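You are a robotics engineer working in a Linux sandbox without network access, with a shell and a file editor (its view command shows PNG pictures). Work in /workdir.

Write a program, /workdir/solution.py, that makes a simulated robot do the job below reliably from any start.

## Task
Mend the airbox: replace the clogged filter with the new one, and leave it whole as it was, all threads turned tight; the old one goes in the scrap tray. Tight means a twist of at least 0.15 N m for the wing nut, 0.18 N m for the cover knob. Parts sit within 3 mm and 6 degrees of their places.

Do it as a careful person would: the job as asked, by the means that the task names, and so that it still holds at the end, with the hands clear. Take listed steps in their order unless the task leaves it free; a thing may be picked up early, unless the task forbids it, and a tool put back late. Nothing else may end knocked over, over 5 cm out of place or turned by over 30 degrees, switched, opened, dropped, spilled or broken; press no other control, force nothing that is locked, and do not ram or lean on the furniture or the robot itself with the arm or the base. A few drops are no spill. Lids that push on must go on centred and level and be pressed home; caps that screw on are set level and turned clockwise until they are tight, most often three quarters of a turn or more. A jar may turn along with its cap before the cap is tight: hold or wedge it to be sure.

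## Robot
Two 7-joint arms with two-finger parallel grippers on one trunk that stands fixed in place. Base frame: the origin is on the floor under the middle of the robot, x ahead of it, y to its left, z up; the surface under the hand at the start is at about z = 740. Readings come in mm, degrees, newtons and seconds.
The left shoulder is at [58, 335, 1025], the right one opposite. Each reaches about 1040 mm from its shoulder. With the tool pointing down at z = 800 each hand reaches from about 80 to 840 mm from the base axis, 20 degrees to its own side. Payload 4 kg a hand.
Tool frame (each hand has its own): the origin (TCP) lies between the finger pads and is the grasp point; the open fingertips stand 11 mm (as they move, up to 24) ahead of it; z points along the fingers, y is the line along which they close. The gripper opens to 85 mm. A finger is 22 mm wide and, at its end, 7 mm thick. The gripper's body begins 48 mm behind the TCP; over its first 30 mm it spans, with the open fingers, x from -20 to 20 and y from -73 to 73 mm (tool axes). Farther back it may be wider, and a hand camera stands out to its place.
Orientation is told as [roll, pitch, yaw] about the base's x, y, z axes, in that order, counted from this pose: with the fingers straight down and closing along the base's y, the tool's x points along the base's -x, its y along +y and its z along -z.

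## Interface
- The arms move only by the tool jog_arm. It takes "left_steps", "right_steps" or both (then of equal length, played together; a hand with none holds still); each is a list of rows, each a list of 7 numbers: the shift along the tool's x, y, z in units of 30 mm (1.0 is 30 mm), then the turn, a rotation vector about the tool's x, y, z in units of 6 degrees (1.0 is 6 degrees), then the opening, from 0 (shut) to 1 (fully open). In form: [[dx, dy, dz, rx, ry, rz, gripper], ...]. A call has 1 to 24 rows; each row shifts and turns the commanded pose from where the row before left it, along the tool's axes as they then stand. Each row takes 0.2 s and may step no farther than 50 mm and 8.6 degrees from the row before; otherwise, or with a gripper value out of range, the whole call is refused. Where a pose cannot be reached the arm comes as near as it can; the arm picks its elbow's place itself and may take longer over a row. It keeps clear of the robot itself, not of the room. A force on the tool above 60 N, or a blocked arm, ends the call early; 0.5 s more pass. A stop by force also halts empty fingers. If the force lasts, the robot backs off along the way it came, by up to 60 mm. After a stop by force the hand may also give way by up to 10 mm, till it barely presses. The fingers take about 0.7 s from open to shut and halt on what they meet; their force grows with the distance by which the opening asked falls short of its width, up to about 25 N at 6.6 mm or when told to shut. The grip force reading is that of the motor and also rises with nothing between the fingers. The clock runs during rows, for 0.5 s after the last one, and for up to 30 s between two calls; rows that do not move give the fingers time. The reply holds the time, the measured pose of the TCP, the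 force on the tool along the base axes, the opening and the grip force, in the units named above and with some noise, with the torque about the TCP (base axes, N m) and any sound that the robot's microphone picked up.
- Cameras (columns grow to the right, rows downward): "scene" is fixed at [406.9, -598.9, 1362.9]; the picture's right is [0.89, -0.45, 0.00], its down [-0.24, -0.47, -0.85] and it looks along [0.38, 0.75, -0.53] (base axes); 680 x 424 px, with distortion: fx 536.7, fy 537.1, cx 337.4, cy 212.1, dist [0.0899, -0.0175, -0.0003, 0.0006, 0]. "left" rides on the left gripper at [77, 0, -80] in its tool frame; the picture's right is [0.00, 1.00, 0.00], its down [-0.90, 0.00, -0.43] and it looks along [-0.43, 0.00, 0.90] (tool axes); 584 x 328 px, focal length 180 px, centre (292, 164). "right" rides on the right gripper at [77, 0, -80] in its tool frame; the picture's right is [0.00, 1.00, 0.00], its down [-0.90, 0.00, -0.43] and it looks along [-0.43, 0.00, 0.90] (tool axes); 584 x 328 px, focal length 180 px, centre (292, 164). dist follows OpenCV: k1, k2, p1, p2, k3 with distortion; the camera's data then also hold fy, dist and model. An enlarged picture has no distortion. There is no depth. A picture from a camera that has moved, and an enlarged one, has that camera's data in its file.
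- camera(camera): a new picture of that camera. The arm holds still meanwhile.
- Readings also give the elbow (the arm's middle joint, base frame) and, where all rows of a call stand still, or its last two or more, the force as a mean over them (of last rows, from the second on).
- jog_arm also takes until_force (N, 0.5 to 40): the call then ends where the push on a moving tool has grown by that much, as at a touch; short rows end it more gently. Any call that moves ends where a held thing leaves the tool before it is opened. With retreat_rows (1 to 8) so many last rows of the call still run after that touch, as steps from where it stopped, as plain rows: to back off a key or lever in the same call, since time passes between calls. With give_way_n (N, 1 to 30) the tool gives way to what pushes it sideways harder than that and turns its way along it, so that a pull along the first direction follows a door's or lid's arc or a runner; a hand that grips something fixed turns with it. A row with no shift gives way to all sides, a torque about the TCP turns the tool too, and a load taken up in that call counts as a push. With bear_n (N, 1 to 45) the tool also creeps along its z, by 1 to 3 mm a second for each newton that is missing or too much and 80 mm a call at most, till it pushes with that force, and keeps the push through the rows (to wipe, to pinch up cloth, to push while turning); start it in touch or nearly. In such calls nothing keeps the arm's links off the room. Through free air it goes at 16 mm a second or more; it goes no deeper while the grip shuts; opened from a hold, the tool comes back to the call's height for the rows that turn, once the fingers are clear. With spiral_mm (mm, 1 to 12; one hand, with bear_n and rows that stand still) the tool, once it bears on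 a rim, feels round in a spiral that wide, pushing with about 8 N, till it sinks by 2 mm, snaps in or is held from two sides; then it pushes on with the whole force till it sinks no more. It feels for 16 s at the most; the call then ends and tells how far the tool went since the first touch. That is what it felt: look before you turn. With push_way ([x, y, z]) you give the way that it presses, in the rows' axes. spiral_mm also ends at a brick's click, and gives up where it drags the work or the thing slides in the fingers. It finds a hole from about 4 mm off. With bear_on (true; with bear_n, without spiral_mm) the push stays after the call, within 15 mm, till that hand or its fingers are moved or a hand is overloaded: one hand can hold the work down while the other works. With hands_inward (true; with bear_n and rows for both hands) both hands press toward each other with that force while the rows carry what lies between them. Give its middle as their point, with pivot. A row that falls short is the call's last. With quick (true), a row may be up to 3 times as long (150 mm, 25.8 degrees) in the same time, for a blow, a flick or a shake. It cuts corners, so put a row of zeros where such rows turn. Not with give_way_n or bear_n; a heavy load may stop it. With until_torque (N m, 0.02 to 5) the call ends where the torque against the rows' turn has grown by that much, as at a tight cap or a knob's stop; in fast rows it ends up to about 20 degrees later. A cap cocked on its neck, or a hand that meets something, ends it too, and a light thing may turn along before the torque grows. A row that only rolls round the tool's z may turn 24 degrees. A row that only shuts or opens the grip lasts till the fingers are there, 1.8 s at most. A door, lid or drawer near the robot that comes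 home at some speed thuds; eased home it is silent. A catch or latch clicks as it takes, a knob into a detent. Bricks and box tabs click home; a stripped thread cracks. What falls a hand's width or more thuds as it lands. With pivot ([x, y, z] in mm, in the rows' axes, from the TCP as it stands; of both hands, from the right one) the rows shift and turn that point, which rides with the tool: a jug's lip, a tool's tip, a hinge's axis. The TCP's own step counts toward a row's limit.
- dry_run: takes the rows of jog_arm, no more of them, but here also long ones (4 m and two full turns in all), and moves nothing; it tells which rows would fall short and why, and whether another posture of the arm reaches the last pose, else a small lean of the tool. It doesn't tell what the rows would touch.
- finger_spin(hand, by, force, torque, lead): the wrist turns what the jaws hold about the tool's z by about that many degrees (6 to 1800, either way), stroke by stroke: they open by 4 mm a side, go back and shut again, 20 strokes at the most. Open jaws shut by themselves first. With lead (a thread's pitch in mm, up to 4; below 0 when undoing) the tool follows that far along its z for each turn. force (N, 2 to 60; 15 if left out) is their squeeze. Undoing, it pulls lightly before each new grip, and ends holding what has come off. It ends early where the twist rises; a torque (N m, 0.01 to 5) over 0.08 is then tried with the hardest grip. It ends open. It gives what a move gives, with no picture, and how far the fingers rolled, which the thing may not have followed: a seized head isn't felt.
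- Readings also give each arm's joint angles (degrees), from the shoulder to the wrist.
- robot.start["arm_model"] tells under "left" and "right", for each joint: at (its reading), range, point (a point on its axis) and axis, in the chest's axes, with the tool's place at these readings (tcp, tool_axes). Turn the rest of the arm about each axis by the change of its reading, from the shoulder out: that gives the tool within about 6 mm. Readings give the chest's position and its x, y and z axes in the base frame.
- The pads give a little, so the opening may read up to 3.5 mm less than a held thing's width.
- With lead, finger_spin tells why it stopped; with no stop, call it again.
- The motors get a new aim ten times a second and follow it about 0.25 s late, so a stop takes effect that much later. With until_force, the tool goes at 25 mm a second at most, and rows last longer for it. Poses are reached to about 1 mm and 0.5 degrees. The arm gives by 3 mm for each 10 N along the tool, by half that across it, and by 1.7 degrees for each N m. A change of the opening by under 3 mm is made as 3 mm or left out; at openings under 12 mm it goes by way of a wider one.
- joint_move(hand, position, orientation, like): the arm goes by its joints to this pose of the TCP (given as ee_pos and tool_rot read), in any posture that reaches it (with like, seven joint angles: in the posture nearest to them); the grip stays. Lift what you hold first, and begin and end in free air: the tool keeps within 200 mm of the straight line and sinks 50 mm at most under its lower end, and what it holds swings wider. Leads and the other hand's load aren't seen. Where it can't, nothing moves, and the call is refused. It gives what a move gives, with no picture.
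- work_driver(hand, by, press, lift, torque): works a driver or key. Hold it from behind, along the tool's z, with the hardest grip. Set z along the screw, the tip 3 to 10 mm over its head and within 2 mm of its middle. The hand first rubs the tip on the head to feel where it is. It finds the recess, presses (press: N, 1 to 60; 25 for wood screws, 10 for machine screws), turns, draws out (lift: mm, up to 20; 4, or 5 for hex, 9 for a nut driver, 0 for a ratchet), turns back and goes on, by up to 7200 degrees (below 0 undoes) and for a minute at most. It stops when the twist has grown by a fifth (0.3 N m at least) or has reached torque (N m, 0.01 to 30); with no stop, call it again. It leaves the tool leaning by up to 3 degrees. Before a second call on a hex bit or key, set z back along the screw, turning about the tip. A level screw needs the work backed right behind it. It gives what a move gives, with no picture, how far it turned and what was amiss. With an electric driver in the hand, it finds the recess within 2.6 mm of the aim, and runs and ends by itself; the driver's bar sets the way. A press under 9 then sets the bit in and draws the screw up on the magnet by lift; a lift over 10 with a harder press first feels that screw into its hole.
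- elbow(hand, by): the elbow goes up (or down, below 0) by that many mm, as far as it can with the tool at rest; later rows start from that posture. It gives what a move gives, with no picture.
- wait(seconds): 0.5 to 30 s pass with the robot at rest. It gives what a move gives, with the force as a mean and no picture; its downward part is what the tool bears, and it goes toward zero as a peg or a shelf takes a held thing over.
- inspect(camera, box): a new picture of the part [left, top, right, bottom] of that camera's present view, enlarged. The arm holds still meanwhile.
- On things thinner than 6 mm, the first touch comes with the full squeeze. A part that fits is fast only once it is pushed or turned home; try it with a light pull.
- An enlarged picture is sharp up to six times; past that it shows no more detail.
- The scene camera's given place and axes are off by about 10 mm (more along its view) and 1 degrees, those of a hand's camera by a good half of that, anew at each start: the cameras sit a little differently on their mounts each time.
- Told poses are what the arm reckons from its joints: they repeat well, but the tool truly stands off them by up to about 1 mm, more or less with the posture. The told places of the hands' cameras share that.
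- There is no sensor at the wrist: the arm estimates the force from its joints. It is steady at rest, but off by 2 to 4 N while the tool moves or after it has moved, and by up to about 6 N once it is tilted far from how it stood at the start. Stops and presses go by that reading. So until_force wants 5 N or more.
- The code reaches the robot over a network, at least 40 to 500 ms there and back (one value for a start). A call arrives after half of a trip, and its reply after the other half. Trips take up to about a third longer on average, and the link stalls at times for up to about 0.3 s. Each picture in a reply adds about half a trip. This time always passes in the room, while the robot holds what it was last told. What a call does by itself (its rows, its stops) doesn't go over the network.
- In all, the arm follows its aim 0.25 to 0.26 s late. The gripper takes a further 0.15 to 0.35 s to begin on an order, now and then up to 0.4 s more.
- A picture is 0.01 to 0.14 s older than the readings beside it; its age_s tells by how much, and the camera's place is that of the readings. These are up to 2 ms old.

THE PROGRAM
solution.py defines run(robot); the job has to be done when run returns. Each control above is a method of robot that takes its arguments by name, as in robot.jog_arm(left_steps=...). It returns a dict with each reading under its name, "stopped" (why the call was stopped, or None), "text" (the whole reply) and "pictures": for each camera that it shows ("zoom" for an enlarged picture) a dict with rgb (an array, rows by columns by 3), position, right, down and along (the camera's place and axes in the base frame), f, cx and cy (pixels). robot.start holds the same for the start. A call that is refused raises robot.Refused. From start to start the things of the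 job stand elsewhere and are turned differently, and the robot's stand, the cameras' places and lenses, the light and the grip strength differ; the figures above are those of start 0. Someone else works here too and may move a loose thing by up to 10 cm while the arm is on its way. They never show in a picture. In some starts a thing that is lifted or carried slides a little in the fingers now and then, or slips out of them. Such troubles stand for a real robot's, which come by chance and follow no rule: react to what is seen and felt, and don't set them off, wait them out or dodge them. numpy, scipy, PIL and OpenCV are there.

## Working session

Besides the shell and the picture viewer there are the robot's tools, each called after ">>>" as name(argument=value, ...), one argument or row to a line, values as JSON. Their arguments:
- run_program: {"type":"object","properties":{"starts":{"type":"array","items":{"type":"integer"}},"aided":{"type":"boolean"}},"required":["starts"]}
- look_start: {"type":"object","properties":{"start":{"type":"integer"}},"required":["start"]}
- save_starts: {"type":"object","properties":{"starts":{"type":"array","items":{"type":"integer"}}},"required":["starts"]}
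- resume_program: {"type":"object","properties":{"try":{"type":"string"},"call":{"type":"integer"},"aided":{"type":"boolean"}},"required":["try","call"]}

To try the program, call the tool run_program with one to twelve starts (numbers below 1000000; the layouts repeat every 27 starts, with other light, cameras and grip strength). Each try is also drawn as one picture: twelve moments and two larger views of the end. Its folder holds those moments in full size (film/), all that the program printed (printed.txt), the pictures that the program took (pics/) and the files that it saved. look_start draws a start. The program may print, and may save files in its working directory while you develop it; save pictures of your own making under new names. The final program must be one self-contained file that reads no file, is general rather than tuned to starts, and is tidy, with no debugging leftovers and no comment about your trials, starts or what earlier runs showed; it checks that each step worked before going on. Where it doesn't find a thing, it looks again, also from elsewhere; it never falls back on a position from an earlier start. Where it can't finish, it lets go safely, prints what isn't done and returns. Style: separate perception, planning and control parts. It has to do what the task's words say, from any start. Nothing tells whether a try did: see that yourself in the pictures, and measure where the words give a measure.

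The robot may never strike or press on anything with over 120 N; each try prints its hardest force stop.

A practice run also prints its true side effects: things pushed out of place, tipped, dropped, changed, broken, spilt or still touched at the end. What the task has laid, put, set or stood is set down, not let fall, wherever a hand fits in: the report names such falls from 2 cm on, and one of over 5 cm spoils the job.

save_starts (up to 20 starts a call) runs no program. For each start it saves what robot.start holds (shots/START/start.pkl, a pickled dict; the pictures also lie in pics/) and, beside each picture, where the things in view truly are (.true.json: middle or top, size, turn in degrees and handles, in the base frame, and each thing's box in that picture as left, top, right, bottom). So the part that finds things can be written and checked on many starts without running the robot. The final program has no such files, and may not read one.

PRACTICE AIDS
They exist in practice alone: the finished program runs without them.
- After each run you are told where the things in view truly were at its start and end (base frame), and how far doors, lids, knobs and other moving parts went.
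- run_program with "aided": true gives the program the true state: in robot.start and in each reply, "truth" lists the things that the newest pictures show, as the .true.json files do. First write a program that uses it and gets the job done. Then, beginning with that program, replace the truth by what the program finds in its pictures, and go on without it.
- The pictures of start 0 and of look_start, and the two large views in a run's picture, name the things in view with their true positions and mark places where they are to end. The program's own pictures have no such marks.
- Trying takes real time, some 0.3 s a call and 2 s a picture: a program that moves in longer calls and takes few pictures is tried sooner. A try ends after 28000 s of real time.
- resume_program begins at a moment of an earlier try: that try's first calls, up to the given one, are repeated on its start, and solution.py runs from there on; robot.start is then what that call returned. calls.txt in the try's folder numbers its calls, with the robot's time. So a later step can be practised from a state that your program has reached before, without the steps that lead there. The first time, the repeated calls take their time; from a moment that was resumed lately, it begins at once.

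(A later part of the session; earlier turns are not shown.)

```bash
cd /workdir/dev; cat p2_perception.py
```

```text
# ======================================================================================================================
# Perception
# ======================================================================================================================

# Bounds on log(red / green), log(green / blue) and log(brightness), less those of the table top.
COLOURS = {'wood': ((-0.08, 0.30), (-0.14, 0.28), (-1.10, 0.60)),
           'red': ((0.34, 2.00), (-0.60, 0.25), (-2.50, 0.50)),
           'rust': ((-0.02, 0.45), (-0.40, -0.03), (-2.20, 0.00)),
           'olive': ((-0.35, -0.08), (-0.14, 0.25), (-1.00, 0.40)),
           'black': ((-0.35, 0.15), (-0.60, -0.10), (-3.00, -0.25)),
           'rubber': ((-0.35, -0.02), (-0.60, -0.15), (-3.00, -0.65))}
SURE = 0.55                 # the share of a part's edges that has to show for it to count as seen
DEPTH_DOUBT = 25.0          # how wrong a height can be, as long as the camera's error is not known

# How far a part is likely to be from where it is expected: shifts along, and turns about, its x, y and z.
STANDING = np.array([50, 50, 0.02, 0.01, 0.01, 90])
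ANY_HEIGHT = np.array([50, 50, 10, 0.01, 0.01, 90])
LOOSE = np.array([10, 10, 10, 15, 15, 15])
HELD = np.array([1.5, 0.1, 0.5, 0.05, 0.7, 0.3])
SLID = np.array([4, 0.1, 6, 0.05, 10, 0.3])

# Ways in which a part may have moved in the fingers: down them, or swung about the line between the pads.
SLIDES = [nudge([0, 0, -10, 0, 0, 0])] + [nudge([0.3 * angle, 0, 0, 0, angle, 0]) for angle in (-24, -12, 12, 24)]

# The same for a camera on its mount: shifts along its own axes, turns about those of the hand. A turn about the
# fingers can't be told from a turn of the part under them, and is taken as none.
CAMERA_ERROR = np.array([4, 4, 8, 0.7, 0.7, 0.001])
CAMERA_MOUNT = frame([-76.9, 0, 80.2], turn([0, -25.5, 0]) @ [[0, 1, 0], [1, 0, 0], [0, 0, -1]])


def tints_of(rgb):
    logs = np.log(cv2.blur(rgb.astype(np.float32), (2, 2)) + 8)
    return np.dstack([logs[..., 0] - logs[..., 1], logs[..., 1] - logs[..., 2], logs.mean(axis=2)])


def table_tint(rgb):
    """The tint of the table top in a wide picture; it stands in for a white balance."""
    tints = tints_of(rgb).reshape(-1, 3)
    warm = tints[(tints[:, 0] > 0.08) & (tints[:, 1] > 0.18) & (tints[:, 2] > 4.0)]
    return np.median(warm if len(warm) else tints, axis=0)


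def camera_pose(picture):
    left, _, right = np.linalg.svd(np.column_stack([picture['right'], picture['down'], picture['along']]))
    return frame(picture['position'], left @ right)


def pixels_at(image, places):
    places = places.astype(np.float32)
    return cv2.remap(image, places[..., 0], places[..., 1], cv2.INTER_LINEAR, borderMode=cv2.BORDER_REPLICATE)


class View:
    """A picture from a hand's camera, with the poses of that camera and of its hand."""

    def __init__(self, picture, mount, error, table, opening):
        self.rgb, self.focal = np.asarray(picture['rgb']), picture['f']
        self.centre = np.array([picture['cx'], picture['cy']]) - 0.5
        self.told = camera_pose(picture)
        self.camera = self.told @ error
        self.hand = self.told @ inverse(mount)
        self.table = table
        self.fingers = [planes_of(apply(self.hand, solid)) for solid in finger_solids(opening)]
        self.directions = {}

    @cached_property
    def logs(self):
        return np.log(self.rgb.astype(np.float32) + 15)

    @cached_property
    def smooth(self):
        return cv2.GaussianBlur(self.logs, (0, 0), 0.8)

    @cached_property
    def grain(self):
        return float(np.median(np.linalg.norm(np.diff(self.smooth, axis=1), axis=2)))

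    @cached_property
    def tints(self):
        return tints_of(self.rgb) - self.table

    def project(self, points, camera=None):
        local = apply(inverse(self.camera if camera is None else camera), points)
        return local[..., :2] / np.maximum(local[..., 2:], 1.0) * self.focal + self.centre

    def scale(self, point):
        """Pixels for each mm at this point."""
        return self.focal / max(apply(inverse(self.camera), point)[2], 20.0)

    def shows(self, points, solids=()):
        """Which points lie in the picture, hidden neither by the fingers nor by these solids."""
        places = self.project(points)
        shown = ((places > 3) & (places < np.array(self.rgb.shape[1::-1]) - 4)).all(axis=1)
        for planes in (*self.fingers, *solids):
            shown[shown] = ~hidden_by(planes, points[shown], self.camera[:3, 3])
        return shown

    def has_colour(self, points, colour):
        low, high = np.array(COLOURS[colour]).T
        places = np.clip(self.project(points).round(), 0, np.array(self.rgb.shape[1::-1]) - 1).astype(int)
        tints = self.tints[places[..., 1], places[..., 0]]
        return ((tints > low) & (tints < high)).all(axis=-1)

    def edge_directions(self, blur):
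        """For each pixel, cosine and sine of twice the angle across its edge; near zero where there is none."""
        if blur not in self.directions:
            image = cv2.GaussianBlur(self.logs, (0, 0), blur)
            dy, dx = np.gradient(image, axis=(0, 1))
            xx, yy, xy = (dx * dx).sum(axis=2), (dy * dy).sum(axis=2), (dx * dy).sum(axis=2)
            strength = xx + yy + 4 * np.median(xx + yy) + (0.025 / blur) ** 2
            self.directions[blur] = np.dstack([(xx - yy) / strength, 2 * xy / strength]).astype(np.float32)
        return self.directions[blur]


@dataclass
class Sighting:
    """A part's pose in a view, and the edges in the picture that bear it out."""
    view: View
    part: Part
    pose: np.ndarray
    points: np.ndarray      # on the part's edges, in its own frame
    pixels: np.ndarray      # where they were found
    across: np.ndarray      # the way across each edge in the picture
    share: float            # of the edges that should show, how many lie where they should

    def misses(self, pose, camera=None):
        return ((self.view.project(apply(pose, self.points), camera) - self.pixels) * self.across).sum(axis=1)


def edges_in_view(view, part, pose, others):
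    """The part's edge points that show at this pose, where they show, and the ways along and across them.

    There are none if too much of the part is hidden to tell it by.
    """
    eye = apply(inverse(pose), view.camera[:3, 3])
    points, tangents = part.edges_from(eye)
    shown = ~np.any([hidden_by(planes, points, eye) for planes in part.planes], axis=0)
    facing = shown.sum()
    shown[shown] = view.shows(apply(pose, points[shown]), others)
    shown &= shown.sum() > 0.5 * facing
    places = view.project(apply(pose, points[shown]))
    along = view.project(apply(pose, points[shown] + 0.3 * tangents[shown])) - places
    along /= np.maximum(np.linalg.norm(along, axis=1, keepdims=True), 1e-9)
    return points[shown], places, along, along[:, ::-1] * [-1, 1]


def balanced(scores, across):
    """The mean score of the edges that run the main way or of those that cross them, whichever is less."""
    weights = (across @ np.linalg.eigh(across.T @ across)[1]) ** 2
    return (scores @ weights / (weights.sum(axis=0) + 2)).min(axis=-1)


def match_edges(view, part, pose, others, reach):
    """Look across each of the part's edges, so many pixels either way, for an edge in the picture."""
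    points, places, along, across = edges_in_view(view, part, pose, others)
    if not len(points):
        return Sighting(view, part, pose, points, places, across, 0.0)
    offsets = np.arange(-reach - 2, reach + 2.01, 0.5)
    lines = places[:, None] + offsets[None, :, None] * across[:, None]
    strips = [pixels_at(view.smooth, lines + shift * along[:, None]) for shift in (-1.5, 0, 1.5)]
    profile = sum(strips) / 3
    slope = np.linalg.norm(profile[:, 2:] - profile[:, :-2], axis=2)
    sideways = np.linalg.norm(strips[2] - strips[0], axis=2)[:, 1:-1] / 3
    offsets = offsets[1:-1]
    peaks = (slope == ndimage.maximum_filter1d(slope, 7, axis=1)) & (np.abs(offsets) <= reach)
    peaks &= (slope > max(0.02, 2.0 * view.grain)) & (sideways < 0.6 * slope)
    merit = peaks * np.sqrt(slope) * np.exp(-(offsets / reach) ** 2)
    found = np.flatnonzero(merit.max(axis=1) > 0)
    best = merit[found].argmax(axis=1)
    before, top, after = (slope[found, best + step] for step in (-1, 0, 1))
    offset = offsets[best] + 0.25 * (before - after) / (before - 2 * top + after - 1e-9)
    tolerance = max(1.0, 0.02 * part.radius * view.scale(pose[:3, 3]))
    hits = np.isin(np.arange(len(points)), found[np.abs(offset) < tolerance])
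    return Sighting(view, part, pose, points[found], places[found] + offset[:, None] * across[found], across[found],
                    float(balanced(hits, across)))


def solve(misses, start, spreads, noise, worth):
    """Robust least squares: the values, most likely within their spreads of zero, that make the misses small.

    The misses along an edge share their errors, so all of them together count for no more than their worth.
    """
    values = np.array(start, float)
    for _ in range(6):
        now = misses(values)
        slopes = np.column_stack([(misses(values + step) - now) / 1e-3 for step in 1e-3 * np.eye(len(values))])
        weights = worth / len(now) / (1 + (now / noise) ** 2)
        doubts = 1 / (spreads ** 2 + values ** 2 / 3)
        normal = slopes.T @ (slopes * weights[:, None]) + np.diag(doubts)
        values -= np.linalg.solve(normal, slopes.T @ (weights * now) + doubts * values)
    return values


def search_step(view, part, pose):
    return max(part.radius / 20, 1.2 / view.scale(pose[:3, 3]))


def fit(view, part, guess, start, spreads, others=()):
    """Draw the part's edges onto those of the picture, from a start that is nearly right."""
    scale = view.scale(start[:3, 3])
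    step = search_step(view, part, start) * scale
    worth = 12 / max(0.5, 0.12 * scale) ** 2
    values = steps_of(inverse(guess) @ start)
    for reach in (2.5 * step, 1.6 * step, step, 0.6 * step, 0):
        reach = max(round(reach), 2)
        sighting = match_edges(view, part, guess @ nudge(values), others, reach)
        if len(sighting.points) < 12:
            return sighting
        values = solve(lambda v: sighting.misses(guess @ nudge(v)), values, spreads, max(0.5, reach / 5), worth)
    return match_edges(view, part, guess @ nudge(values), others, 2)


def placements(view, part, poses, radius, others, stride=1):
    """Slide the part's outline over the picture from each of these poses; gives (merit, pose) of each best place."""
    step = stride * search_step(view, part, poses[0])
    marks = np.arange(-(radius // step), radius // step + 1) * step
    shifts = np.array([(x, y, 0.0) for x in marks for y in marks if math.hypot(x, y) <= radius])
    directions = view.edge_directions(max(1, round(0.6 * step * view.scale(poses[0][:3, 3]))))
    found = []
    for pose in poses:
        points, _, _, across = edges_in_view(view, part, pose, others)
        if not len(points):
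            continue
        points, across = points[::2], across[::2]
        wanted = np.column_stack([across[:, 0] ** 2 - across[:, 1] ** 2, 2 * across[:, 0] * across[:, 1]])
        seen = pixels_at(directions, view.project(apply(pose, points)[None] + shifts[:, None]))
        merit = balanced((seen * wanted).sum(axis=2), across)
        found.append((merit.max(), moved(pose, *shifts[merit.argmax()])))
    return found


def best_apart(found, count, apart):
    """The best few of some (merit, pose), no two of them within this distance and 15 degrees."""
    kept = []
    for merit, pose in sorted(found, key=lambda item: -item[0]):
        changes = [steps_of(inverse(other) @ pose) for _, other in kept]
        if all(length(change[:3]) > apart or (apart < 10 and length(change[3:]) > 15) for change in changes):
            kept.append((merit, pose))
        if len(kept) == count:
            break
    return kept


def colour_share(view, part, pose, others=()):
    """How much of the part, near the rims of its top and its underside, has the part's colour."""
    if part.colour is None:
        return 1.0
    rim = along_line(part.lines[0], 4)[0]
    points = apply(pose, np.vstack([rim * share for share in ([0.8, 0.8, 1], [1, 1, 0.94], [0.8, 0.8, 0])]))
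    shown = view.shows(points, [*part.planes_at(pose), *others])
    return float(view.has_colour(points[shown], part.colour).mean()) if shown.any() else 0.0


def underside_shows(view, part, pose):
    """From -1 to 1, how much the end at this pose looks like the plate's rubber, or like the knob's hole."""
    ring, middle = apply(pose, circle(13 if part is PLATE else 7.5, 0)), apply(pose, circle(1.2, 0))
    eye = apply(inverse(pose), view.camera[:3, 3])
    if -eye[2] < (0.35 if part is PLATE else 0.6) * length(eye) or view.shows(np.vstack([ring, middle])).mean() < 0.9:
        return 0.0
    if part is PLATE:
        return 2 * float(view.has_colour(ring, 'rubber').mean()) - 1
    bright, dark = (np.median(pixels_at(view.smooth, view.project(points[None]))) for points in (ring, middle))
    return float(np.clip((bright - dark) / 0.4 - 1, -1, 1))


def upside_down(part, pose, views):
    """Whether a part whose two ends are much alike is better told the other way up; a filter has no set top."""
    if part in (PLATE, KNOB):
        return sum(underside_shows(view, part, part.turned_over(pose)) - underside_shows(view, part, pose)
                   for view in views) > 0
    return part in FILTERS and tilt_of(pose) > 90


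def fits_near(view, part, guess, radius, spreads, others, within):
    """The likeliest poses of the part near the guess, the best first."""
    within = min(within, part.period / 2)
    found = []
    for dz in (0, -7, 7) if spreads[2] > 0.3 else (0,):
        poses = [moved(guess, dz=dz) @ nudge([0, 0, 0, 0, 0, angle]) for angle in np.arange(-within, within + 0.1, 6.0)]
        found += best_apart(placements(view, part, poses, radius, others), 2, 3.0)
    sightings = [fit(view, part, guess, start, spreads, others) for _, start in found]
    return sorted(sightings, key=lambda sighting: -sighting.share)


def believable(sighting, others):
    """A full outline is enough, since a shadow can take a part's colour; only the two filters share their shape."""
    if sighting.share > 0.85 and sighting.part not in FILTERS:
        return True
    return sighting.share >= SURE and colour_share(sighting.view, sighting.part, sighting.pose, others) > 0.25


def locate(view, part, guess, radius, spreads, others=(), within=90.0):
    """The part near the guess in a close view, or None."""
    sightings = fits_near(view, part, guess, radius, spreads, others, within)
    return sightings[0] if sightings and believable(sightings[0], others) else None


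def attitudes(part, rest):
    """The part lying in one way, turned all round in steps of 12 degrees."""
    period = (part.period or 1) if rest in (UPRIGHT, INVERTED) else 360
    return [turn([0, 0, yaw]) @ turn(rest) for yaw in np.arange(0, period, 12)]


def likely_spots(view, part, spots, others):
    """Those spots near which something with sharp edges, and of the part's colour, shows."""
    patch = np.vstack([circle(share * part.radius, part.height / 2)[::2] for share in (0.3, 0.6, 0.9, 1.2)])
    spots = spots[view.shows(spots + part.middle * 2, others)]
    if not len(spots):
        return spots
    points = spots[:, None] + patch
    likely = np.linalg.norm(pixels_at(view.edge_directions(1), view.project(points)), axis=2).max(axis=1) > 0.5
    if part.colour:
        likely &= view.has_colour(points, part.colour).mean(axis=1) > 0.08
    return spots[likely]


def candidates(view, part, spots, rests, others):
    """How the part may lie near any of these spots, each a point on a level, as (merit, pose)."""
    found = []
    for spot, rest in itertools.product(likely_spots(view, part, spots, others), rests):
        poses = [part.laid(rotation, spot[:2], spot[2]) for rotation in attitudes(part, rest)]
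        found += best_apart(placements(view, part, poses, part.radius / 2 + 10, others, 2), 1, 3.0)
    return [(merit * min(1.0, 2 * colour_share(view, part, pose, others)), pose)
            for merit, pose in best_apart(found, 60, 3.0)]


def rocked(view, part, pose, others):
    """Tip and turn a candidate in small steps for as long as it fits the picture better."""
    turns = [np.zeros(3), *(8 * np.eye(3)), *(-8 * np.eye(3))]
    best = (-1.0, pose)
    for _ in range(6):
        place, foot = part.place_at(best[1]), part.foot_at(best[1])
        poses = [part.laid(turn(vector) @ best[1][:3, :3], place, foot) for vector in turns]
        better = max([best, *placements(view, part, poses, part.radius / 5, others)], key=lambda item: item[0])
        if better[0] < best[0] + 0.003:
            break
        best = better
    return best[1]


def reconcile(sightings, poses, spreads, camera_spreads):
    """From several sightings of parts that stood still: the camera's error, their poses, and the usual miss."""
    parts = list(poses)

    def placed(values, part):
        return poses[part] @ nudge(values[6 + 6 * parts.index(part):][:6])

    def error(values):
        return frame(values[:3], turn(values[3:6] @ CAMERA_MOUNT[:3, :3]))

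    def misses(values):
        return np.concatenate([s.misses(placed(values, s.part), s.view.camera @ error(values)) for s in sightings])

    spreads = np.concatenate([camera_spreads, *[spreads] * len(parts)])
    values = np.zeros(len(spreads))
    for noise in (20, 4, 1, 0.6):
        values = solve(misses, values, spreads, noise, 100 * len(sightings))
    return error(values), {part: placed(values, part) for part in parts}, float(np.median(np.abs(misses(values))))


def mounting(pairs):
    """From pairs of the told poses of a hand and its camera: the bias of the former, and the latter on the hand."""
    hands, cameras = np.array(pairs).swapaxes(0, 1)

    def misses(values):
        mount = moved(CAMERA_MOUNT, *values[3:])
        return ((hands @ mount - cameras)[:, :3, 3] + values[:3]).ravel()

    values = solve(misses, np.zeros(6), np.repeat([0.5, 5.0], 3), 1.0, 60 * len(pairs))
    return values[:3], moved(CAMERA_MOUNT, *values[3:])
```

```bash
cd /workdir/dev; cat p3_planning.py
```

```text
# ======================================================================================================================
# Planning
# ======================================================================================================================

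WRIST = 310.0               # from the TCP up to the middle of the wrist
STRETCH = 722.0             # the farthest that the wrist may be from the shoulder
FOLD = 310.0                # the nearest
MAX_LEAN = 60.0             # of the hand from the upright
UPRIGHT_REACH = 690.0       # how far from the shoulder the hand can work without leaning
MAX_ROLL = 130.0            # how far the hand may turn from the middle of its last joint's range
WING_GAP = 23.0             # the opening at which the fingertips stand on the wings of the nut
WORK_WIDTH = 1280.0         # of the part of the table that is used, with the airbox in its middle
CELL = 5.0
GRID_CORNER = np.array([0.0, -1000.0])
GRID = np.stack(np.meshgrid(np.arange(240), np.arange(400), indexing='ij'), axis=-1) * CELL + GRID_CORNER


class Reach:
    """What one arm can do with its hand pointing down."""

    def __init__(self, shoulder):
        self.shoulder = shoulder

    def distance(self, xy):
        return np.linalg.norm(np.asarray(xy) - self.shoulder[:2], axis=-1)

    def yaw_for(self, xy, roll):
        """The hand's yaw here at which its last joint stands so far from the middle of its range."""
        return bearing(xy - self.shoulder[:2]) + 180 + roll

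    def roll(self, hand):
        return wrap(yaw_of(hand) - self.yaw_for(xy_of(hand), 0))

    def stretch(self, hand):
        return length(apply(hand, [0, 0, WRIST]) - self.shoulder)

    def suits(self, hand):
        return abs(self.roll(hand)) <= MAX_ROLL and FOLD < self.stretch(hand) < STRETCH

    def leaned(self, hand):
        """The pose, leaned about the TCP toward the shoulder if the wrist would be out of reach."""
        outward = heading(bearing(xy_of(hand) - self.shoulder[:2]))
        lean = turn([0.25 * outward[1], -0.25 * outward[0], 0])
        for _ in range(160):
            if self.stretch(hand) <= STRETCH:
                break
            hand = frame(hand[:3, 3], lean @ hand[:3, :3])
        return hand

    def line(self, start, roll, goal, step):
        """Poses on the straight way from the start, where the wrist has this roll; it never turns past its stop."""
        yaws = self.yaw_for(xy_of(start), roll), self.yaw_for(xy_of(goal), self.roll(goal))
        leans = [Rotation.from_matrix(pose[:3, :3] @ turn([0, 0, -yaw])).as_rotvec(degrees=True)
                 for pose, yaw in zip((start, goal), yaws)]
        count = max(1, math.ceil(length(goal[:3, 3] - start[:3, 3]) / step),
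                    math.ceil(math.hypot(yaws[1] - yaws[0], length(leans[1] - leans[0])) / 7.5))
        return [self.leaned(frame(start[:3, 3] + share * (goal[:3, 3] - start[:3, 3]),
                                  turn(leans[0] + share * (leans[1] - leans[0]))
                                  @ turn([0, 0, yaws[0] + share * (yaws[1] - yaws[0])])))
                for share in np.arange(1, count + 1) / count]


def hand_points(opening):
    """Points on the underside of the hand, its camera and its wrist, in the hand's frame."""
    tip = fingertip(opening)
    fingers = [(x, side * (opening / 2 + y), tip + z) for side in (-1, 1) for x in (-11.5, 11.5)
               for y, z in ((0, 0), (9, 0), (15, 25), (34, 35))]
    body = [(x, y, 48) for x in (-22, 22) for y in np.linspace(-75, 75, 9)]
    camera = [(x, y, 60) for x in (-98, -80, -62) for y in (-18, 0, 18)]
    return np.vstack([fingers, body, camera, circle(45, 70), *(circle(68, z) for z in np.arange(76, WRIST + 50, 40))])


def hull_points(part):
    """Points that cover a part's underside and its corners, in its own frame."""
    outline = part.corners[ConvexHull(part.corners[:, :2]).vertices, :2]
    rim = along_line(lifted(outline, 0), 12)[0]
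    return np.vstack([rim * share for share in (1, 0.7, 0.35)] + [np.zeros((1, 3)), part.corners])


def cells_of(xy):
    return np.clip(np.round((xy - GRID_CORNER) / CELL), 0, np.array(GRID.shape[:2]) - 1).astype(np.int32)


def values_at(grid, points):
    cells = cells_of(np.asarray(points)[..., :2])
    return grid[cells[..., 0], cells[..., 1]]


def clearance(mask):
    """For each cell, how far it is to the nearest one outside the mask."""
    return ndimage.distance_transform_edt(mask) * CELL


class Table:
    """A map of the table: where it is bare, where the known things stand, and what else stands on it."""

    def __init__(self):
        self.poses = {}
        self.bare = np.zeros(GRID.shape[:2], bool)
        self.strange = np.zeros(GRID.shape[:2])
        self.from_edge = np.zeros(GRID.shape[:2])
        self.from_lanes = np.full(GRID.shape[:2], np.inf)
        self.passage = np.full(2, np.inf)       # the place at which one hand leaves a part for the other

    def survey(self, views):
        """The table's front edge runs along the airbox. What is behind it, and neither wood nor known, may be tall."""
        points = lifted(GRID.reshape(-1, 2), TABLE)
        wood = sum(view.shows(points) & view.has_colour(points, 'wood') for view in views).reshape(GRID.shape[:2]) > 0
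        wood = ndimage.binary_opening(ndimage.binary_closing(wood), iterations=2)
        labels, _ = ndimage.label(wood | (clearance(self.known_heights() == 0) <= 25))
        joined = labels == values_at(labels, xy_of(self.poses[BASE]))
        along, back, _ = apply(inverse(self.poses[BASE]), points).T.reshape(3, *GRID.shape[:2])
        edge = np.median([back[joined & (np.abs(along - x) < 10)].min(initial=0) for x in range(-300, 301, 50)])
        behind_edge = back > edge
        self.bare = joined & behind_edge & (np.abs(along) < WORK_WIDTH / 2)
        strange = ndimage.binary_opening(behind_edge & ~self.bare, iterations=2)
        self.strange = np.where(strange, np.minimum(20 + 2.5 * clearance(strange), 270), 0)
        self.from_edge = clearance(behind_edge)

    def keep_free(self, start, goal):
        """Note a lane along which a filter is to be carried."""
        lane = np.zeros(GRID.shape[:2], bool)
        lane[tuple(cells_of(np.linspace(start, goal, 200)).T)] = True
        self.from_lanes = np.minimum(self.from_lanes, clearance(~lane))

    def known_heights(self, without=None):
        heights = np.zeros(GRID.shape[:2])
        for part, pose in self.poses.items():
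            for solid in part.solids if part is not without else ():
                corners = apply(pose, solid)
                covered = np.zeros(heights.shape, np.uint8)
                cv2.fillConvexPoly(covered, cv2.convexHull(cells_of(corners[:, :2])[:, ::-1].copy()), 1)
                heights = np.maximum(heights, covered * (corners[:, 2].max() - TABLE))
        return heights

    def tops(self, without=None, margin=10):
        """The z of the tallest thing within the margin of each cell; far below the table where there is none."""
        heights = np.maximum(self.known_heights(without), self.strange)
        heights = ndimage.maximum_filter(heights, 1 + 2 * round(margin / CELL))
        return np.where(heights > 0, TABLE + heights, 0.0)

    def room(self, without=None):
        """For each cell, how far the table is bare and free all round it."""
        return clearance(self.bare & (self.tops(without) == 0))

    def levels(self, places):
        """The z at which a part could lie at each of these places."""
        return TABLE + values_at(ndimage.grey_opening(self.known_heights(), 3), places)

    def settled(self, part, pose):
        """The pose, raised or lowered onto the level under the part's foot if that is near."""
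        corners, foot = apply(pose, part.corners), part.foot_at(pose)
        gap = np.median(self.levels(corners[corners[:, 2] < foot + 3])) - foot
        return moved(pose, dz=gap) if abs(gap) < DEPTH_DOUBT else pose

    def spots(self, part, centre, radius):
        """A raster of points round a centre, on whatever level a part could lie there."""
        spacing = 0.7 * part.radius + 14
        marks = np.arange(-(radius // spacing), radius // spacing + 1) * spacing
        places = np.array([(x, y) for x in marks for y in marks if math.hypot(x, y) <= radius]) + centre
        return np.column_stack([places, self.levels(places)])

    def block(self, xy, radius, z):
        """Note something unknown that the hand has felt."""
        self.strange = np.maximum(self.strange, (np.linalg.norm(GRID - xy, axis=2) < radius) * (z - TABLE))

    def solids(self, without=None):
        """The known things, as they hide another one from a camera."""
        things = [part for part in self.poses if part not in (without, TRAY)]
        if self.on_stud(without):
            things = [part for part in things if not self.on_stud(part)]
        return [planes for part in things for planes in part.planes_at(self.poses[part])] + self.stud_planes()

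    def has_room_for(self, part, pose):
        """Whether a part can be at this pose: not sunk into the table or into another thing."""
        inside = apply(pose, part.middle + (part.corners - part.middle) * [0.85, 0.85, 0.5])
        depths = [depth_in(planes, inside) for thing, place in self.poses.items() if thing is not part
                  for planes in thing.planes_at(place)]
        return (np.max([TABLE - inside[:, 2], *depths], axis=0) > 5).mean() < 0.15

    def stud_planes(self):
        return BASE.planes_at(self.poses[BASE])[-1:] if BASE in self.poses else []

    def on_stud(self, part):
        return {part, BASE} <= set(self.poses) and length(xy_of(self.poses[part]) - xy_of(self.poses[BASE])) < 12

    def in_passage(self, part, xy):
        return np.linalg.norm(xy - self.passage, axis=-1) < part.radius + 80

    def in_tray(self, part):
        corners = apply(inverse(self.poses[TRAY]) @ self.poses[part], part.solids[0])
        return bool((np.abs(corners[:, :2]) < [80, 65]).all() and corners[:, 2].min() < 12)


def overlap(tops, points):
    """How far these points would have to rise to pass over everything."""
    return float((values_at(tops, points) - points[:, 2]).max())


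def best_grasp(tops, reach, part, pose):
    """Of the ways to hold a part at this pose, the one with the most room; gives (cost, hand pose)."""
    options = []
    points = hand_points(part.opening)
    for angle in np.arange(0, 360, part.period or 30):
        hand = pose @ nudge([0, 0, part.grip, 0, 0, angle])
        roll = abs(reach.roll(hand))
        if roll <= MAX_ROLL:
            crowding = max(0.0, overlap(tops, apply(reach.leaned(hand), points)) + 10)
            options.append((crowding + roll / 100, hand))
    return min(options, key=lambda option: option[0])


def stance(part, held, points):
    """How a hand that holds a part so had best put it down on a level at z = 0; gives (cost, the part's pose).

    It should be nearly upright, even if the fingertips then keep it a few mm off the level.
    """
    axis = np.cross(held[:3, 2] - [0.02, 0, 0], [0, 0, 1])
    options = [(np.inf, None)]
    for lean in np.linspace(min(tilt_of(held), MAX_LEAN), 0, 16):
        pose = part.laid(turn(axis * lean / max(length(axis), 1e-9)) @ held[:3, :3], np.zeros(2), 0)
        heights = apply(pose @ inverse(held), points)[:, 2]
        gap = max(0.0, 1 - heights.min())
        if gap < 9 and heights[points[:, 2] > 30].min() + gap > 6:
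            options.append((tilt_of(pose) ** 2 / 70 + gap, moved(pose, dz=gap)))
    return min(options, key=lambda option: option[0])


def pinch_poses(part, pose):
    """Hand poses round each of a part's pinches, with its point 12 mm up the pads; gives (cost, width, hand).

    Where a pinch is a little aslant, the jaws may also close on the level.
    """
    for point, span in part.pinches:
        span = pose[:3, :3] @ span
        slant = float(abs(span[2])) / length(span)
        ways = [(0.0, span)] * (slant < 0.7) + [(40 * slant, span * [1, 1, 0])] * (0.05 < slant < 0.45)
        for (cost, half), sign in itertools.product(ways, (-1, 1)):
            width, closing = 2 * length(half), sign * half / length(half)
            sideways = np.array([closing[1], -closing[0], 0]) / length(closing[:2])
            over = frame(apply(pose, point), np.column_stack([sideways, closing, np.cross(sideways, closing)]))
            for lean, x in itertools.product(np.arange(-52.5, 53, 7.5), (-7, 0, 7)):
                hand = over @ nudge([0, 0, 0, 0, lean, 0]) @ nudge([x, 0, -fingertip(width) - 12, 0, 0, 0])
                yield cost + abs(x) / 2 + width / 2, width, hand


def pinches(table, reach, part, pose):
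    """Ways to take a part however it lies and to stand it up, the best first; each is (width, hand, stance)."""
    tops = np.maximum(table.tops(without=part, margin=5), TABLE)
    body = np.vstack([hull_points(part), *(points for points, _ in part.samples)])
    options = []
    for cost, width, hand in pinch_poses(part, pose):
        opening = min(width + 12, FULL_OPENING)
        points = np.vstack([hand_points(width), hand_points(opening)])
        shallow = np.clip((overlap(tops, apply(hand, points)) + 0.7) / hand[2, 2], 0, 9)
        hand = hand @ nudge([0, 0, shallow, 0, 0, 0])
        crowding = max(0.0, overlap(tops, apply(hand, points)))
        held = inverse(hand) @ pose
        if not reach.suits(hand) or apply(hand, points)[:, 2].min() < TABLE:
            continue
        if any(depth_in(planes_of(solid), apply(held, body)).max() > 0 for solid in finger_solids(opening)):
            continue
        stance_cost, standing = stance(part, held, points)
        if standing is not None:
            leans = tilt_of(hand) + tilt_of(standing @ inverse(held))
            cost += stance_cost + 0.2 * leans + 8 * crowding + shallow ** 2 / 5 + abs(reach.roll(hand)) / 30
            options.append((cost, width, hand, standing))
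    return [option[1:] for option in sorted(options, key=lambda option: option[0])]


def wing_press(table, reach, pose):
    """The hand's pose with its fingertips on the wings of the nut, which lies on its side; None if there's no room."""
    way, tops = bearing(pose[:2, 2]), table.tops(without=NUT, margin=5)
    hands = [level_pose(xy_of(pose) + 23 * heading(way), NUT.foot_at(pose) + 2 - fingertip(WING_GAP), way + angle)
             for angle in (0, 180)]
    hands = [hand for hand in hands if reach.suits(hand) and overlap(tops, apply(hand, hand_points(WING_GAP))) < 2]
    return min(hands, key=lambda hand: abs(reach.roll(hand)), default=None)


def free_spots(table, part, reaches, near):
    """Places on the bare table for a part, within reach of these arms and off the lanes if may be; the best first."""
    room = table.room(without=part)
    for margin, farthest in ((35, 650), (20, 650), (10, UPRIGHT_REACH)):
        usable = (room > part.radius + margin) & (table.from_edge > part.radius + 20 + margin)
        for reach in reaches:
            usable &= (reach.distance(GRID) > 340) & (reach.distance(GRID) < farthest)
        if len(reaches) == 1 and margin > 10:
            usable &= ~table.in_passage(part, GRID)
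        spots = GRID[::3, ::3][usable[::3, ::3]]
        costs = (np.linalg.norm(spots - near, axis=1) - 1.5 * np.minimum(values_at(room, spots), part.radius + 60)
                 - np.minimum(values_at(table.from_edge, spots), 130))
        if part in STACK:
            costs += 3 * np.maximum(part.radius + 60 - values_at(table.from_lanes, spots), 0)
        yield from spots[np.argsort(costs)[:150]]
    raise Trouble(f'there is no room on the table for the {part.name}')


def free_place(table, part, reaches, near):
    """A level pose on the bare table for a part, where each of these arms has room to take it again."""
    tops = table.tops(without=part)
    for spot in free_spots(table, part, reaches, near):
        for roll in (0, 45, -45, 90):
            pose = level_pose(spot, TABLE, reaches[0].yaw_for(spot, roll))
            if all(best_grasp(tops, reach, part, pose)[0] < 1.3 for reach in reaches):
                return pose


def standing_places(table, reach, part, standing, held, points):
    """Hand poses, the best first, that put a held part down on the bare table in this stance.

    The hand leans across the arm's way, so that it can lean as far the other way if the part has to be taken again.
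    """
    tops, shoulder = table.tops(), reach.shoulder[:2]
    handy = shoulder + 520 * heading(bearing(xy_of(table.poses[BASE]) - shoulder))
    for spot in free_spots(table, part, [reach], handy):
        outward = heading(bearing(spot - shoulder))
        hands = [level_pose(spot, TABLE, yaw) @ standing @ inverse(held) for yaw in range(0, 360, 15)]
        hands = [hand for hand in hands if reach.suits(hand) and overlap(tops, apply(hand, points)) < -10]
        yield from sorted(hands, key=lambda hand: abs(hand[:2, 2] @ outward) + abs(reach.roll(hand)) / 400)[:3]


def lowest_z(tops, hand, points):
    """The lowest z at which these points of the hand, or of its load, pass over everything."""
    return hand[2, 3] + overlap(tops, apply(hand, points)) + 8


def route(tops, reach, start, roll, goal, points):
    """The corners of a way for the hand: straight if that is clear, else up, over and down."""
    if all(lowest_z(tops, pose, points) <= pose[2, 3] for pose in reach.line(start, roll, goal, 10)):
        return [goal]
    z = min(start[2, 3], goal[2, 3])
    level = reach.line(at_height(start, z), roll, at_height(goal, z), 10)
    z = min(max(z, *(lowest_z(tops, pose, points) for pose in level)), TABLE + 320)
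    corners = [at_height(start, z)] if z > start[2, 3] + 1 else []
    return corners + ([at_height(goal, z)] if z > goal[2, 3] + 1 else []) + [goal]


def turning_point(table, reach, part, start, goal):
    """The place between two others by way of which a carried part stays longest over the bare table."""
    cramped = table.room() < part.radius + 10

    def cost(spot):
        return (1 + 3 * values_at(cramped, along_line(np.array([start, spot, goal, spot]), 10)[0])).sum()

    spots = GRID[::6, ::6].reshape(-1, 2)
    spots = spots[(np.linalg.norm(spots - (start + goal) / 2, axis=1) < 200)
                  & (reach.distance(spots) > 320) & (reach.distance(spots) < UPRIGHT_REACH)]
    return min([(start + goal) / 2, *spots], key=cost)


def low_route(table, reach, part, start, goal, points):
    """The corners of a way for a hand with a load, which should never be higher over the table than it has to be."""
    tops = np.maximum(table.tops(), TABLE + 15)
    spot = turning_point(table, reach, part, xy_of(start), xy_of(goal))
    z = min(start[2, 3], goal[2, 3])
    middle = level_pose(spot, z, reach.yaw_for(spot, (reach.roll(start) + reach.roll(goal)) / 2))
    poses = [start, *reach.line(at_height(start, z), reach.roll(start), middle, 20),
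             *reach.line(middle, reach.roll(middle), at_height(goal, z), 20)]
    heights = ndimage.maximum_filter1d([min(lowest_z(tops, pose, points), TABLE + 320) for pose in poses], 3)
    heights[0], heights[-1] = max(heights[0], start[2, 3]), max(heights[-1], goal[2, 3])
    return [at_height(pose, height) for pose, height in zip(poses, heights)] + [goal]
```

```bash
cd /workdir/dev; cat p4_control.py
```

```text
# ======================================================================================================================
# Control
# ======================================================================================================================

TO_TOOL = np.array([-1 / 30, 1 / 30, -1 / 30, -1 / 6, 1 / 6, -1 / 6])   # from steps in the hand's frame to a row


def stopping_point(aims, point):
    """The pose on a straight way through these aims that is abreast of a point."""
    way = aims[-1][:3, 3] - aims[0][:3, 3]
    nearest = min(aims, key=lambda aim: length(aim[:3, 3] - point))
    return moved(nearest, *(way * ((point - nearest[:3, 3]) @ way) / max(way @ way, 1e-6)))


class Arm:
    """One arm with its gripper and its camera."""

    def __init__(self, robot, side, readings):
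        self.robot, self.side, self.readings = robot, side, readings
        self.sign = 1 if side == 'left' else -1
        self.reach = Reach(np.array(readings['chest position']) + [58, 335 * self.sign, 0])
        self.opening = FULL_OPENING
        self.load = None                # the part that it holds
        self.held = np.eye(4)           # that part's pose in the hand's frame
        self.span = 0.0                 # its width between the pads
        self.early = 0.0                # how much higher than expected it last touched down
        self.pairs = []                 # the told poses of the hand and of its camera, for each picture
        self.bias = np.zeros(3)         # what has to be added to the hand's told place
        self.mount = CAMERA_MOUNT       # the camera's told pose in the hand's frame
        self.camera_error = np.eye(4)   # and its true pose in that one
        self.tint = None
        view = self.wide_view()
        self.tint, self.focal, self.size = table_tint(view.rgb), view.focal, np.array(view.rgb.shape[1::-1])
        self.aim = self.pose            # where it has been told to be

    # ---- Readings ----------------------------------------------------------------------------------------------------

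    def reading(self, name):
        return self.readings[f'{self.side}_{name}']

    @property
    def told(self):
        rotation = Rotation.from_euler('xyz', self.reading('tool_rot'), degrees=True)
        return frame(self.reading('ee_pos'), rotation.as_matrix())

    @property
    def pose(self):
        return moved(self.told, *self.bias)

    @property
    def load_pose(self):
        return self.pose @ self.held

    @property
    def load_height(self):
        return self.load_pose[2, 3] - TABLE

    @property
    def points(self):
        """Points on the underside of the hand and of its load, in the hand's frame."""
        return np.vstack([hand_points(self.width), *([apply(self.held, hull_points(self.load))] if self.load else [])])

    @property
    def roll(self):
        """How far the hand is turned from the middle of its range; the last joint tells which way round."""
        joint = -self.sign * self.reading('joint angles')[6]
        return joint + wrap(self.reach.roll(self.aim) - joint)

    @property
    def wound_up(self):
        """Whether the shoulder is turned so far round that it may come to a stop, or the wrist has flipped over."""
        joints = self.reading('joint angles')
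        return max(abs(joints[0]), abs(joints[2]), abs(joints[4])) > 105 or joints[5] < -30

    @property
    def width(self):
        return self.reading('gripper_width')

    @property
    def twist(self):
        """The torque about the upright against a clockwise turn; it has to be read at rest."""
        return self.reading('moment')[2]

    def wide_view(self):
        self.readings.update(self.robot.camera(camera=self.side))
        return self.view_of(self.readings['pictures'][self.side])

    def enlarged(self, box):
        self.readings.update(self.robot.inspect(camera=self.side, box=box))
        return self.readings['pictures']['zoom']

    def sharp_view(self):
        """The middle of the wide view, pieced together from four enlarged pictures."""
        wide, high = map(int, self.size * 3 // 8)
        left, top = int(self.size[0]) // 2 - wide, int(self.size[1]) // 11
        tiles = [[self.enlarged([x, y, x + wide, y + high]) for x in (left, left + wide)] for y in (top, top + high)]
        return self.view_of({**tiles[0][0], 'rgb': np.vstack([np.hstack([t['rgb'] for t in row]) for row in tiles])})

    def close_view(self, point, radius):
        """An enlarged picture of what lies within this radius of a point."""
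        local = apply(inverse(self.pose @ self.mount @ self.camera_error), point)
        depth = max(local[2], 30.0)
        half = np.clip(self.focal * radius / depth / self.size[1], 1 / 12, 1 / 2) * self.size
        middle = np.clip(self.size / 2 + self.focal * local[:2] / depth, half, self.size - half)
        return self.view_of(self.enlarged([int(round(edge)) for edge in (*(middle - half), *(middle + half))]))

    def view_of(self, picture):
        self.pairs.append((self.told, camera_pose(picture)))
        self.bias, self.mount = mounting(self.pairs)
        return View(picture, self.mount, self.camera_error, self.tint, self.width)

    # ---- Moves; each tells whether a touch ended it ------------------------------------------------------------------

    def rows_for(self, steps):
        return {f'{self.side}_steps': [[*map(float, step * TO_TOOL), self.opening / FULL_OPENING] for step in steps]}

    def can_reach(self, goal):
        """Whether the hand gets to this pose from above, with some lean to spare."""
        lean = Rotation.from_matrix(goal[:3, :3] @ turn([0, 0, -yaw_of(goal)])).as_rotvec(degrees=True)
        above = frame(goal[:3, 3] + [0, 0, 40], turn(0.08 * lean) @ goal[:3, :3])
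        way = [*self.reach.line(self.aim, self.roll, upright(above), 100),
               *self.reach.line(upright(above), self.reach.roll(above), above, 100)]
        poses = [self.aim, *way[::-3][::-1], goal]
        steps = [steps_of(inverse(before) @ after) for before, after in zip(poses, poses[1:])]
        return 'fall short' not in self.robot.dry_run(**self.rows_for(steps))['text']

    def send(self, steps, rest=0, **options):
        """Play steps, given in the hand's frame, and some rows of rest."""
        steps = [*steps, *np.zeros((rest, 6))]
        for first in range(0, len(steps), 24):
            reply = self.robot.jog_arm(**self.rows_for(steps[first:first + 24]), **options)
            self.readings.update(reply)
            aims = list(itertools.accumulate(map(nudge, steps[first:first + 24]), np.matmul, initial=self.aim))
            self.aim = aims[-1]
            if reply['stopped'] and 'until_force' in options:
                self.aim = stopping_point(aims, self.pose[:3, 3])
            elif reply['stopped'] or 'bear_n' in options or 'out of reach' in reply['text']:
                self.aim = self.pose
            if self.load and self.width < self.span - 6:
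                raise Mishap(self.load, 'left the fingers')
            if reply['stopped']:
                return True
        return False

    def take_stock(self):
        """In free air the hand is where it was told to be. Where the readings say otherwise, go by them and tell so."""
        off = steps_of(inverse(self.aim) @ self.pose)
        astray = length(off[:3]) > 3.5 or length(off[3:]) > 0.9
        if astray:
            self.aim = self.pose
        return astray

    def play(self, poses, **options):
        """Go through these poses, a row for each; a turn that is too much for one row gets several."""
        steps = []
        for before, after in zip([self.aim, *poses], poses):
            step = steps_of(inverse(before) @ after)
            count = 1 if length(step[:5]) < 1e-6 else math.ceil(length(step[3:]) / 8.4) or 1
            between = [before @ nudge(step * row / count) for row in range(count + 1)]
            steps += [steps_of(inverse(a) @ b) for a, b in zip(between, between[1:])]
        return self.send(steps, **options)

    def move(self, goal, step=35.0, **options):
        return self.play(self.reach.line(self.aim, self.roll, goal, step), **options)

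    def follow(self, corners, step):
        poses, roll = [self.aim], self.roll
        for corner in corners:
            if length(steps_of(inverse(poses[-1]) @ corner)) > 0.5:
                poses += self.reach.line(poses[-1], roll, corner, step)
                roll = self.reach.roll(corner)
        return self.play(poses[1:])

    def shift(self, dz, step=20.0, **options):
        return self.move(moved(self.aim, dz=dz), step, **options)

    def unwind(self):
        """Bring the arm into its plain posture, elbow up, while the hand stays in its place, in free air."""
        xy, roll = xy_of(self.pose), float(np.clip(self.reach.roll(self.pose), -160, 160))
        plain = [-bearing(xy - self.reach.shoulder[:2]) * self.sign, 25, 0, 80, 0, 80, -roll * self.sign]
        self.readings.update(self.robot.joint_move(hand=self.side, position=self.reading('ee_pos'), like=plain,
                                                   orientation=[0, 0, wrap(self.reach.yaw_for(xy, roll))]))
        self.aim = self.pose

    def spun(self, angle, rate):
        """The poses of a turn about the hand's own axis, anticlockwise from above, by so many degrees a row."""
        count = max(1, math.ceil(abs(angle) / rate))
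        return [self.aim @ nudge([0, 0, 0, 0, 0, angle * row / count]) for row in range(1, count + 1)]

    def settle(self, goal, within, point=(0, 0, 0)):
        """Trim the hand's position until this point of it is where it would be at the goal."""
        self.aim = moved(self.aim, *(0.3 * (self.pose - self.aim)[:3, 3]))
        for _ in range(4):
            miss = apply(self.reach.leaned(goal), point) - apply(self.pose, point)
            if length(miss[:2]) < within and abs(miss[2]) < 1.0:
                break
            self.move(moved(self.aim, *(0.6 * miss)), rest=1)
        if length(miss) > 5:
            raise Trouble(f'the {self.side} arm cannot get to where it is needed')

    def lower(self, height, step):
        """Lower the held part to this height over the table; tells whether it came to rest on something before."""
        while self.load_height > height + 0.5:
            before = self.load_height
            if not self.shift(TABLE + height - (self.aim @ self.held)[2, 3], step, until_force=7):
                return self.load_height > height + 3
            if before - self.load_height < 1.0:
                return True
        return False

    # ---- The grip ----------------------------------------------------------------------------------------------------

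    def open(self, opening):
        self.load = None
        if abs(opening - self.opening) > 1:
            self.opening = opening
            self.send([], rest=2)

    def shut_on(self, part, span):
        self.opening, self.span = 0.0, span
        self.send([], rest=2)
        if not -4.5 < self.width - span < 2.0:
            raise Mishap(part, 'was missed by the fingers')
        self.load, self.early = part, 0.0
```

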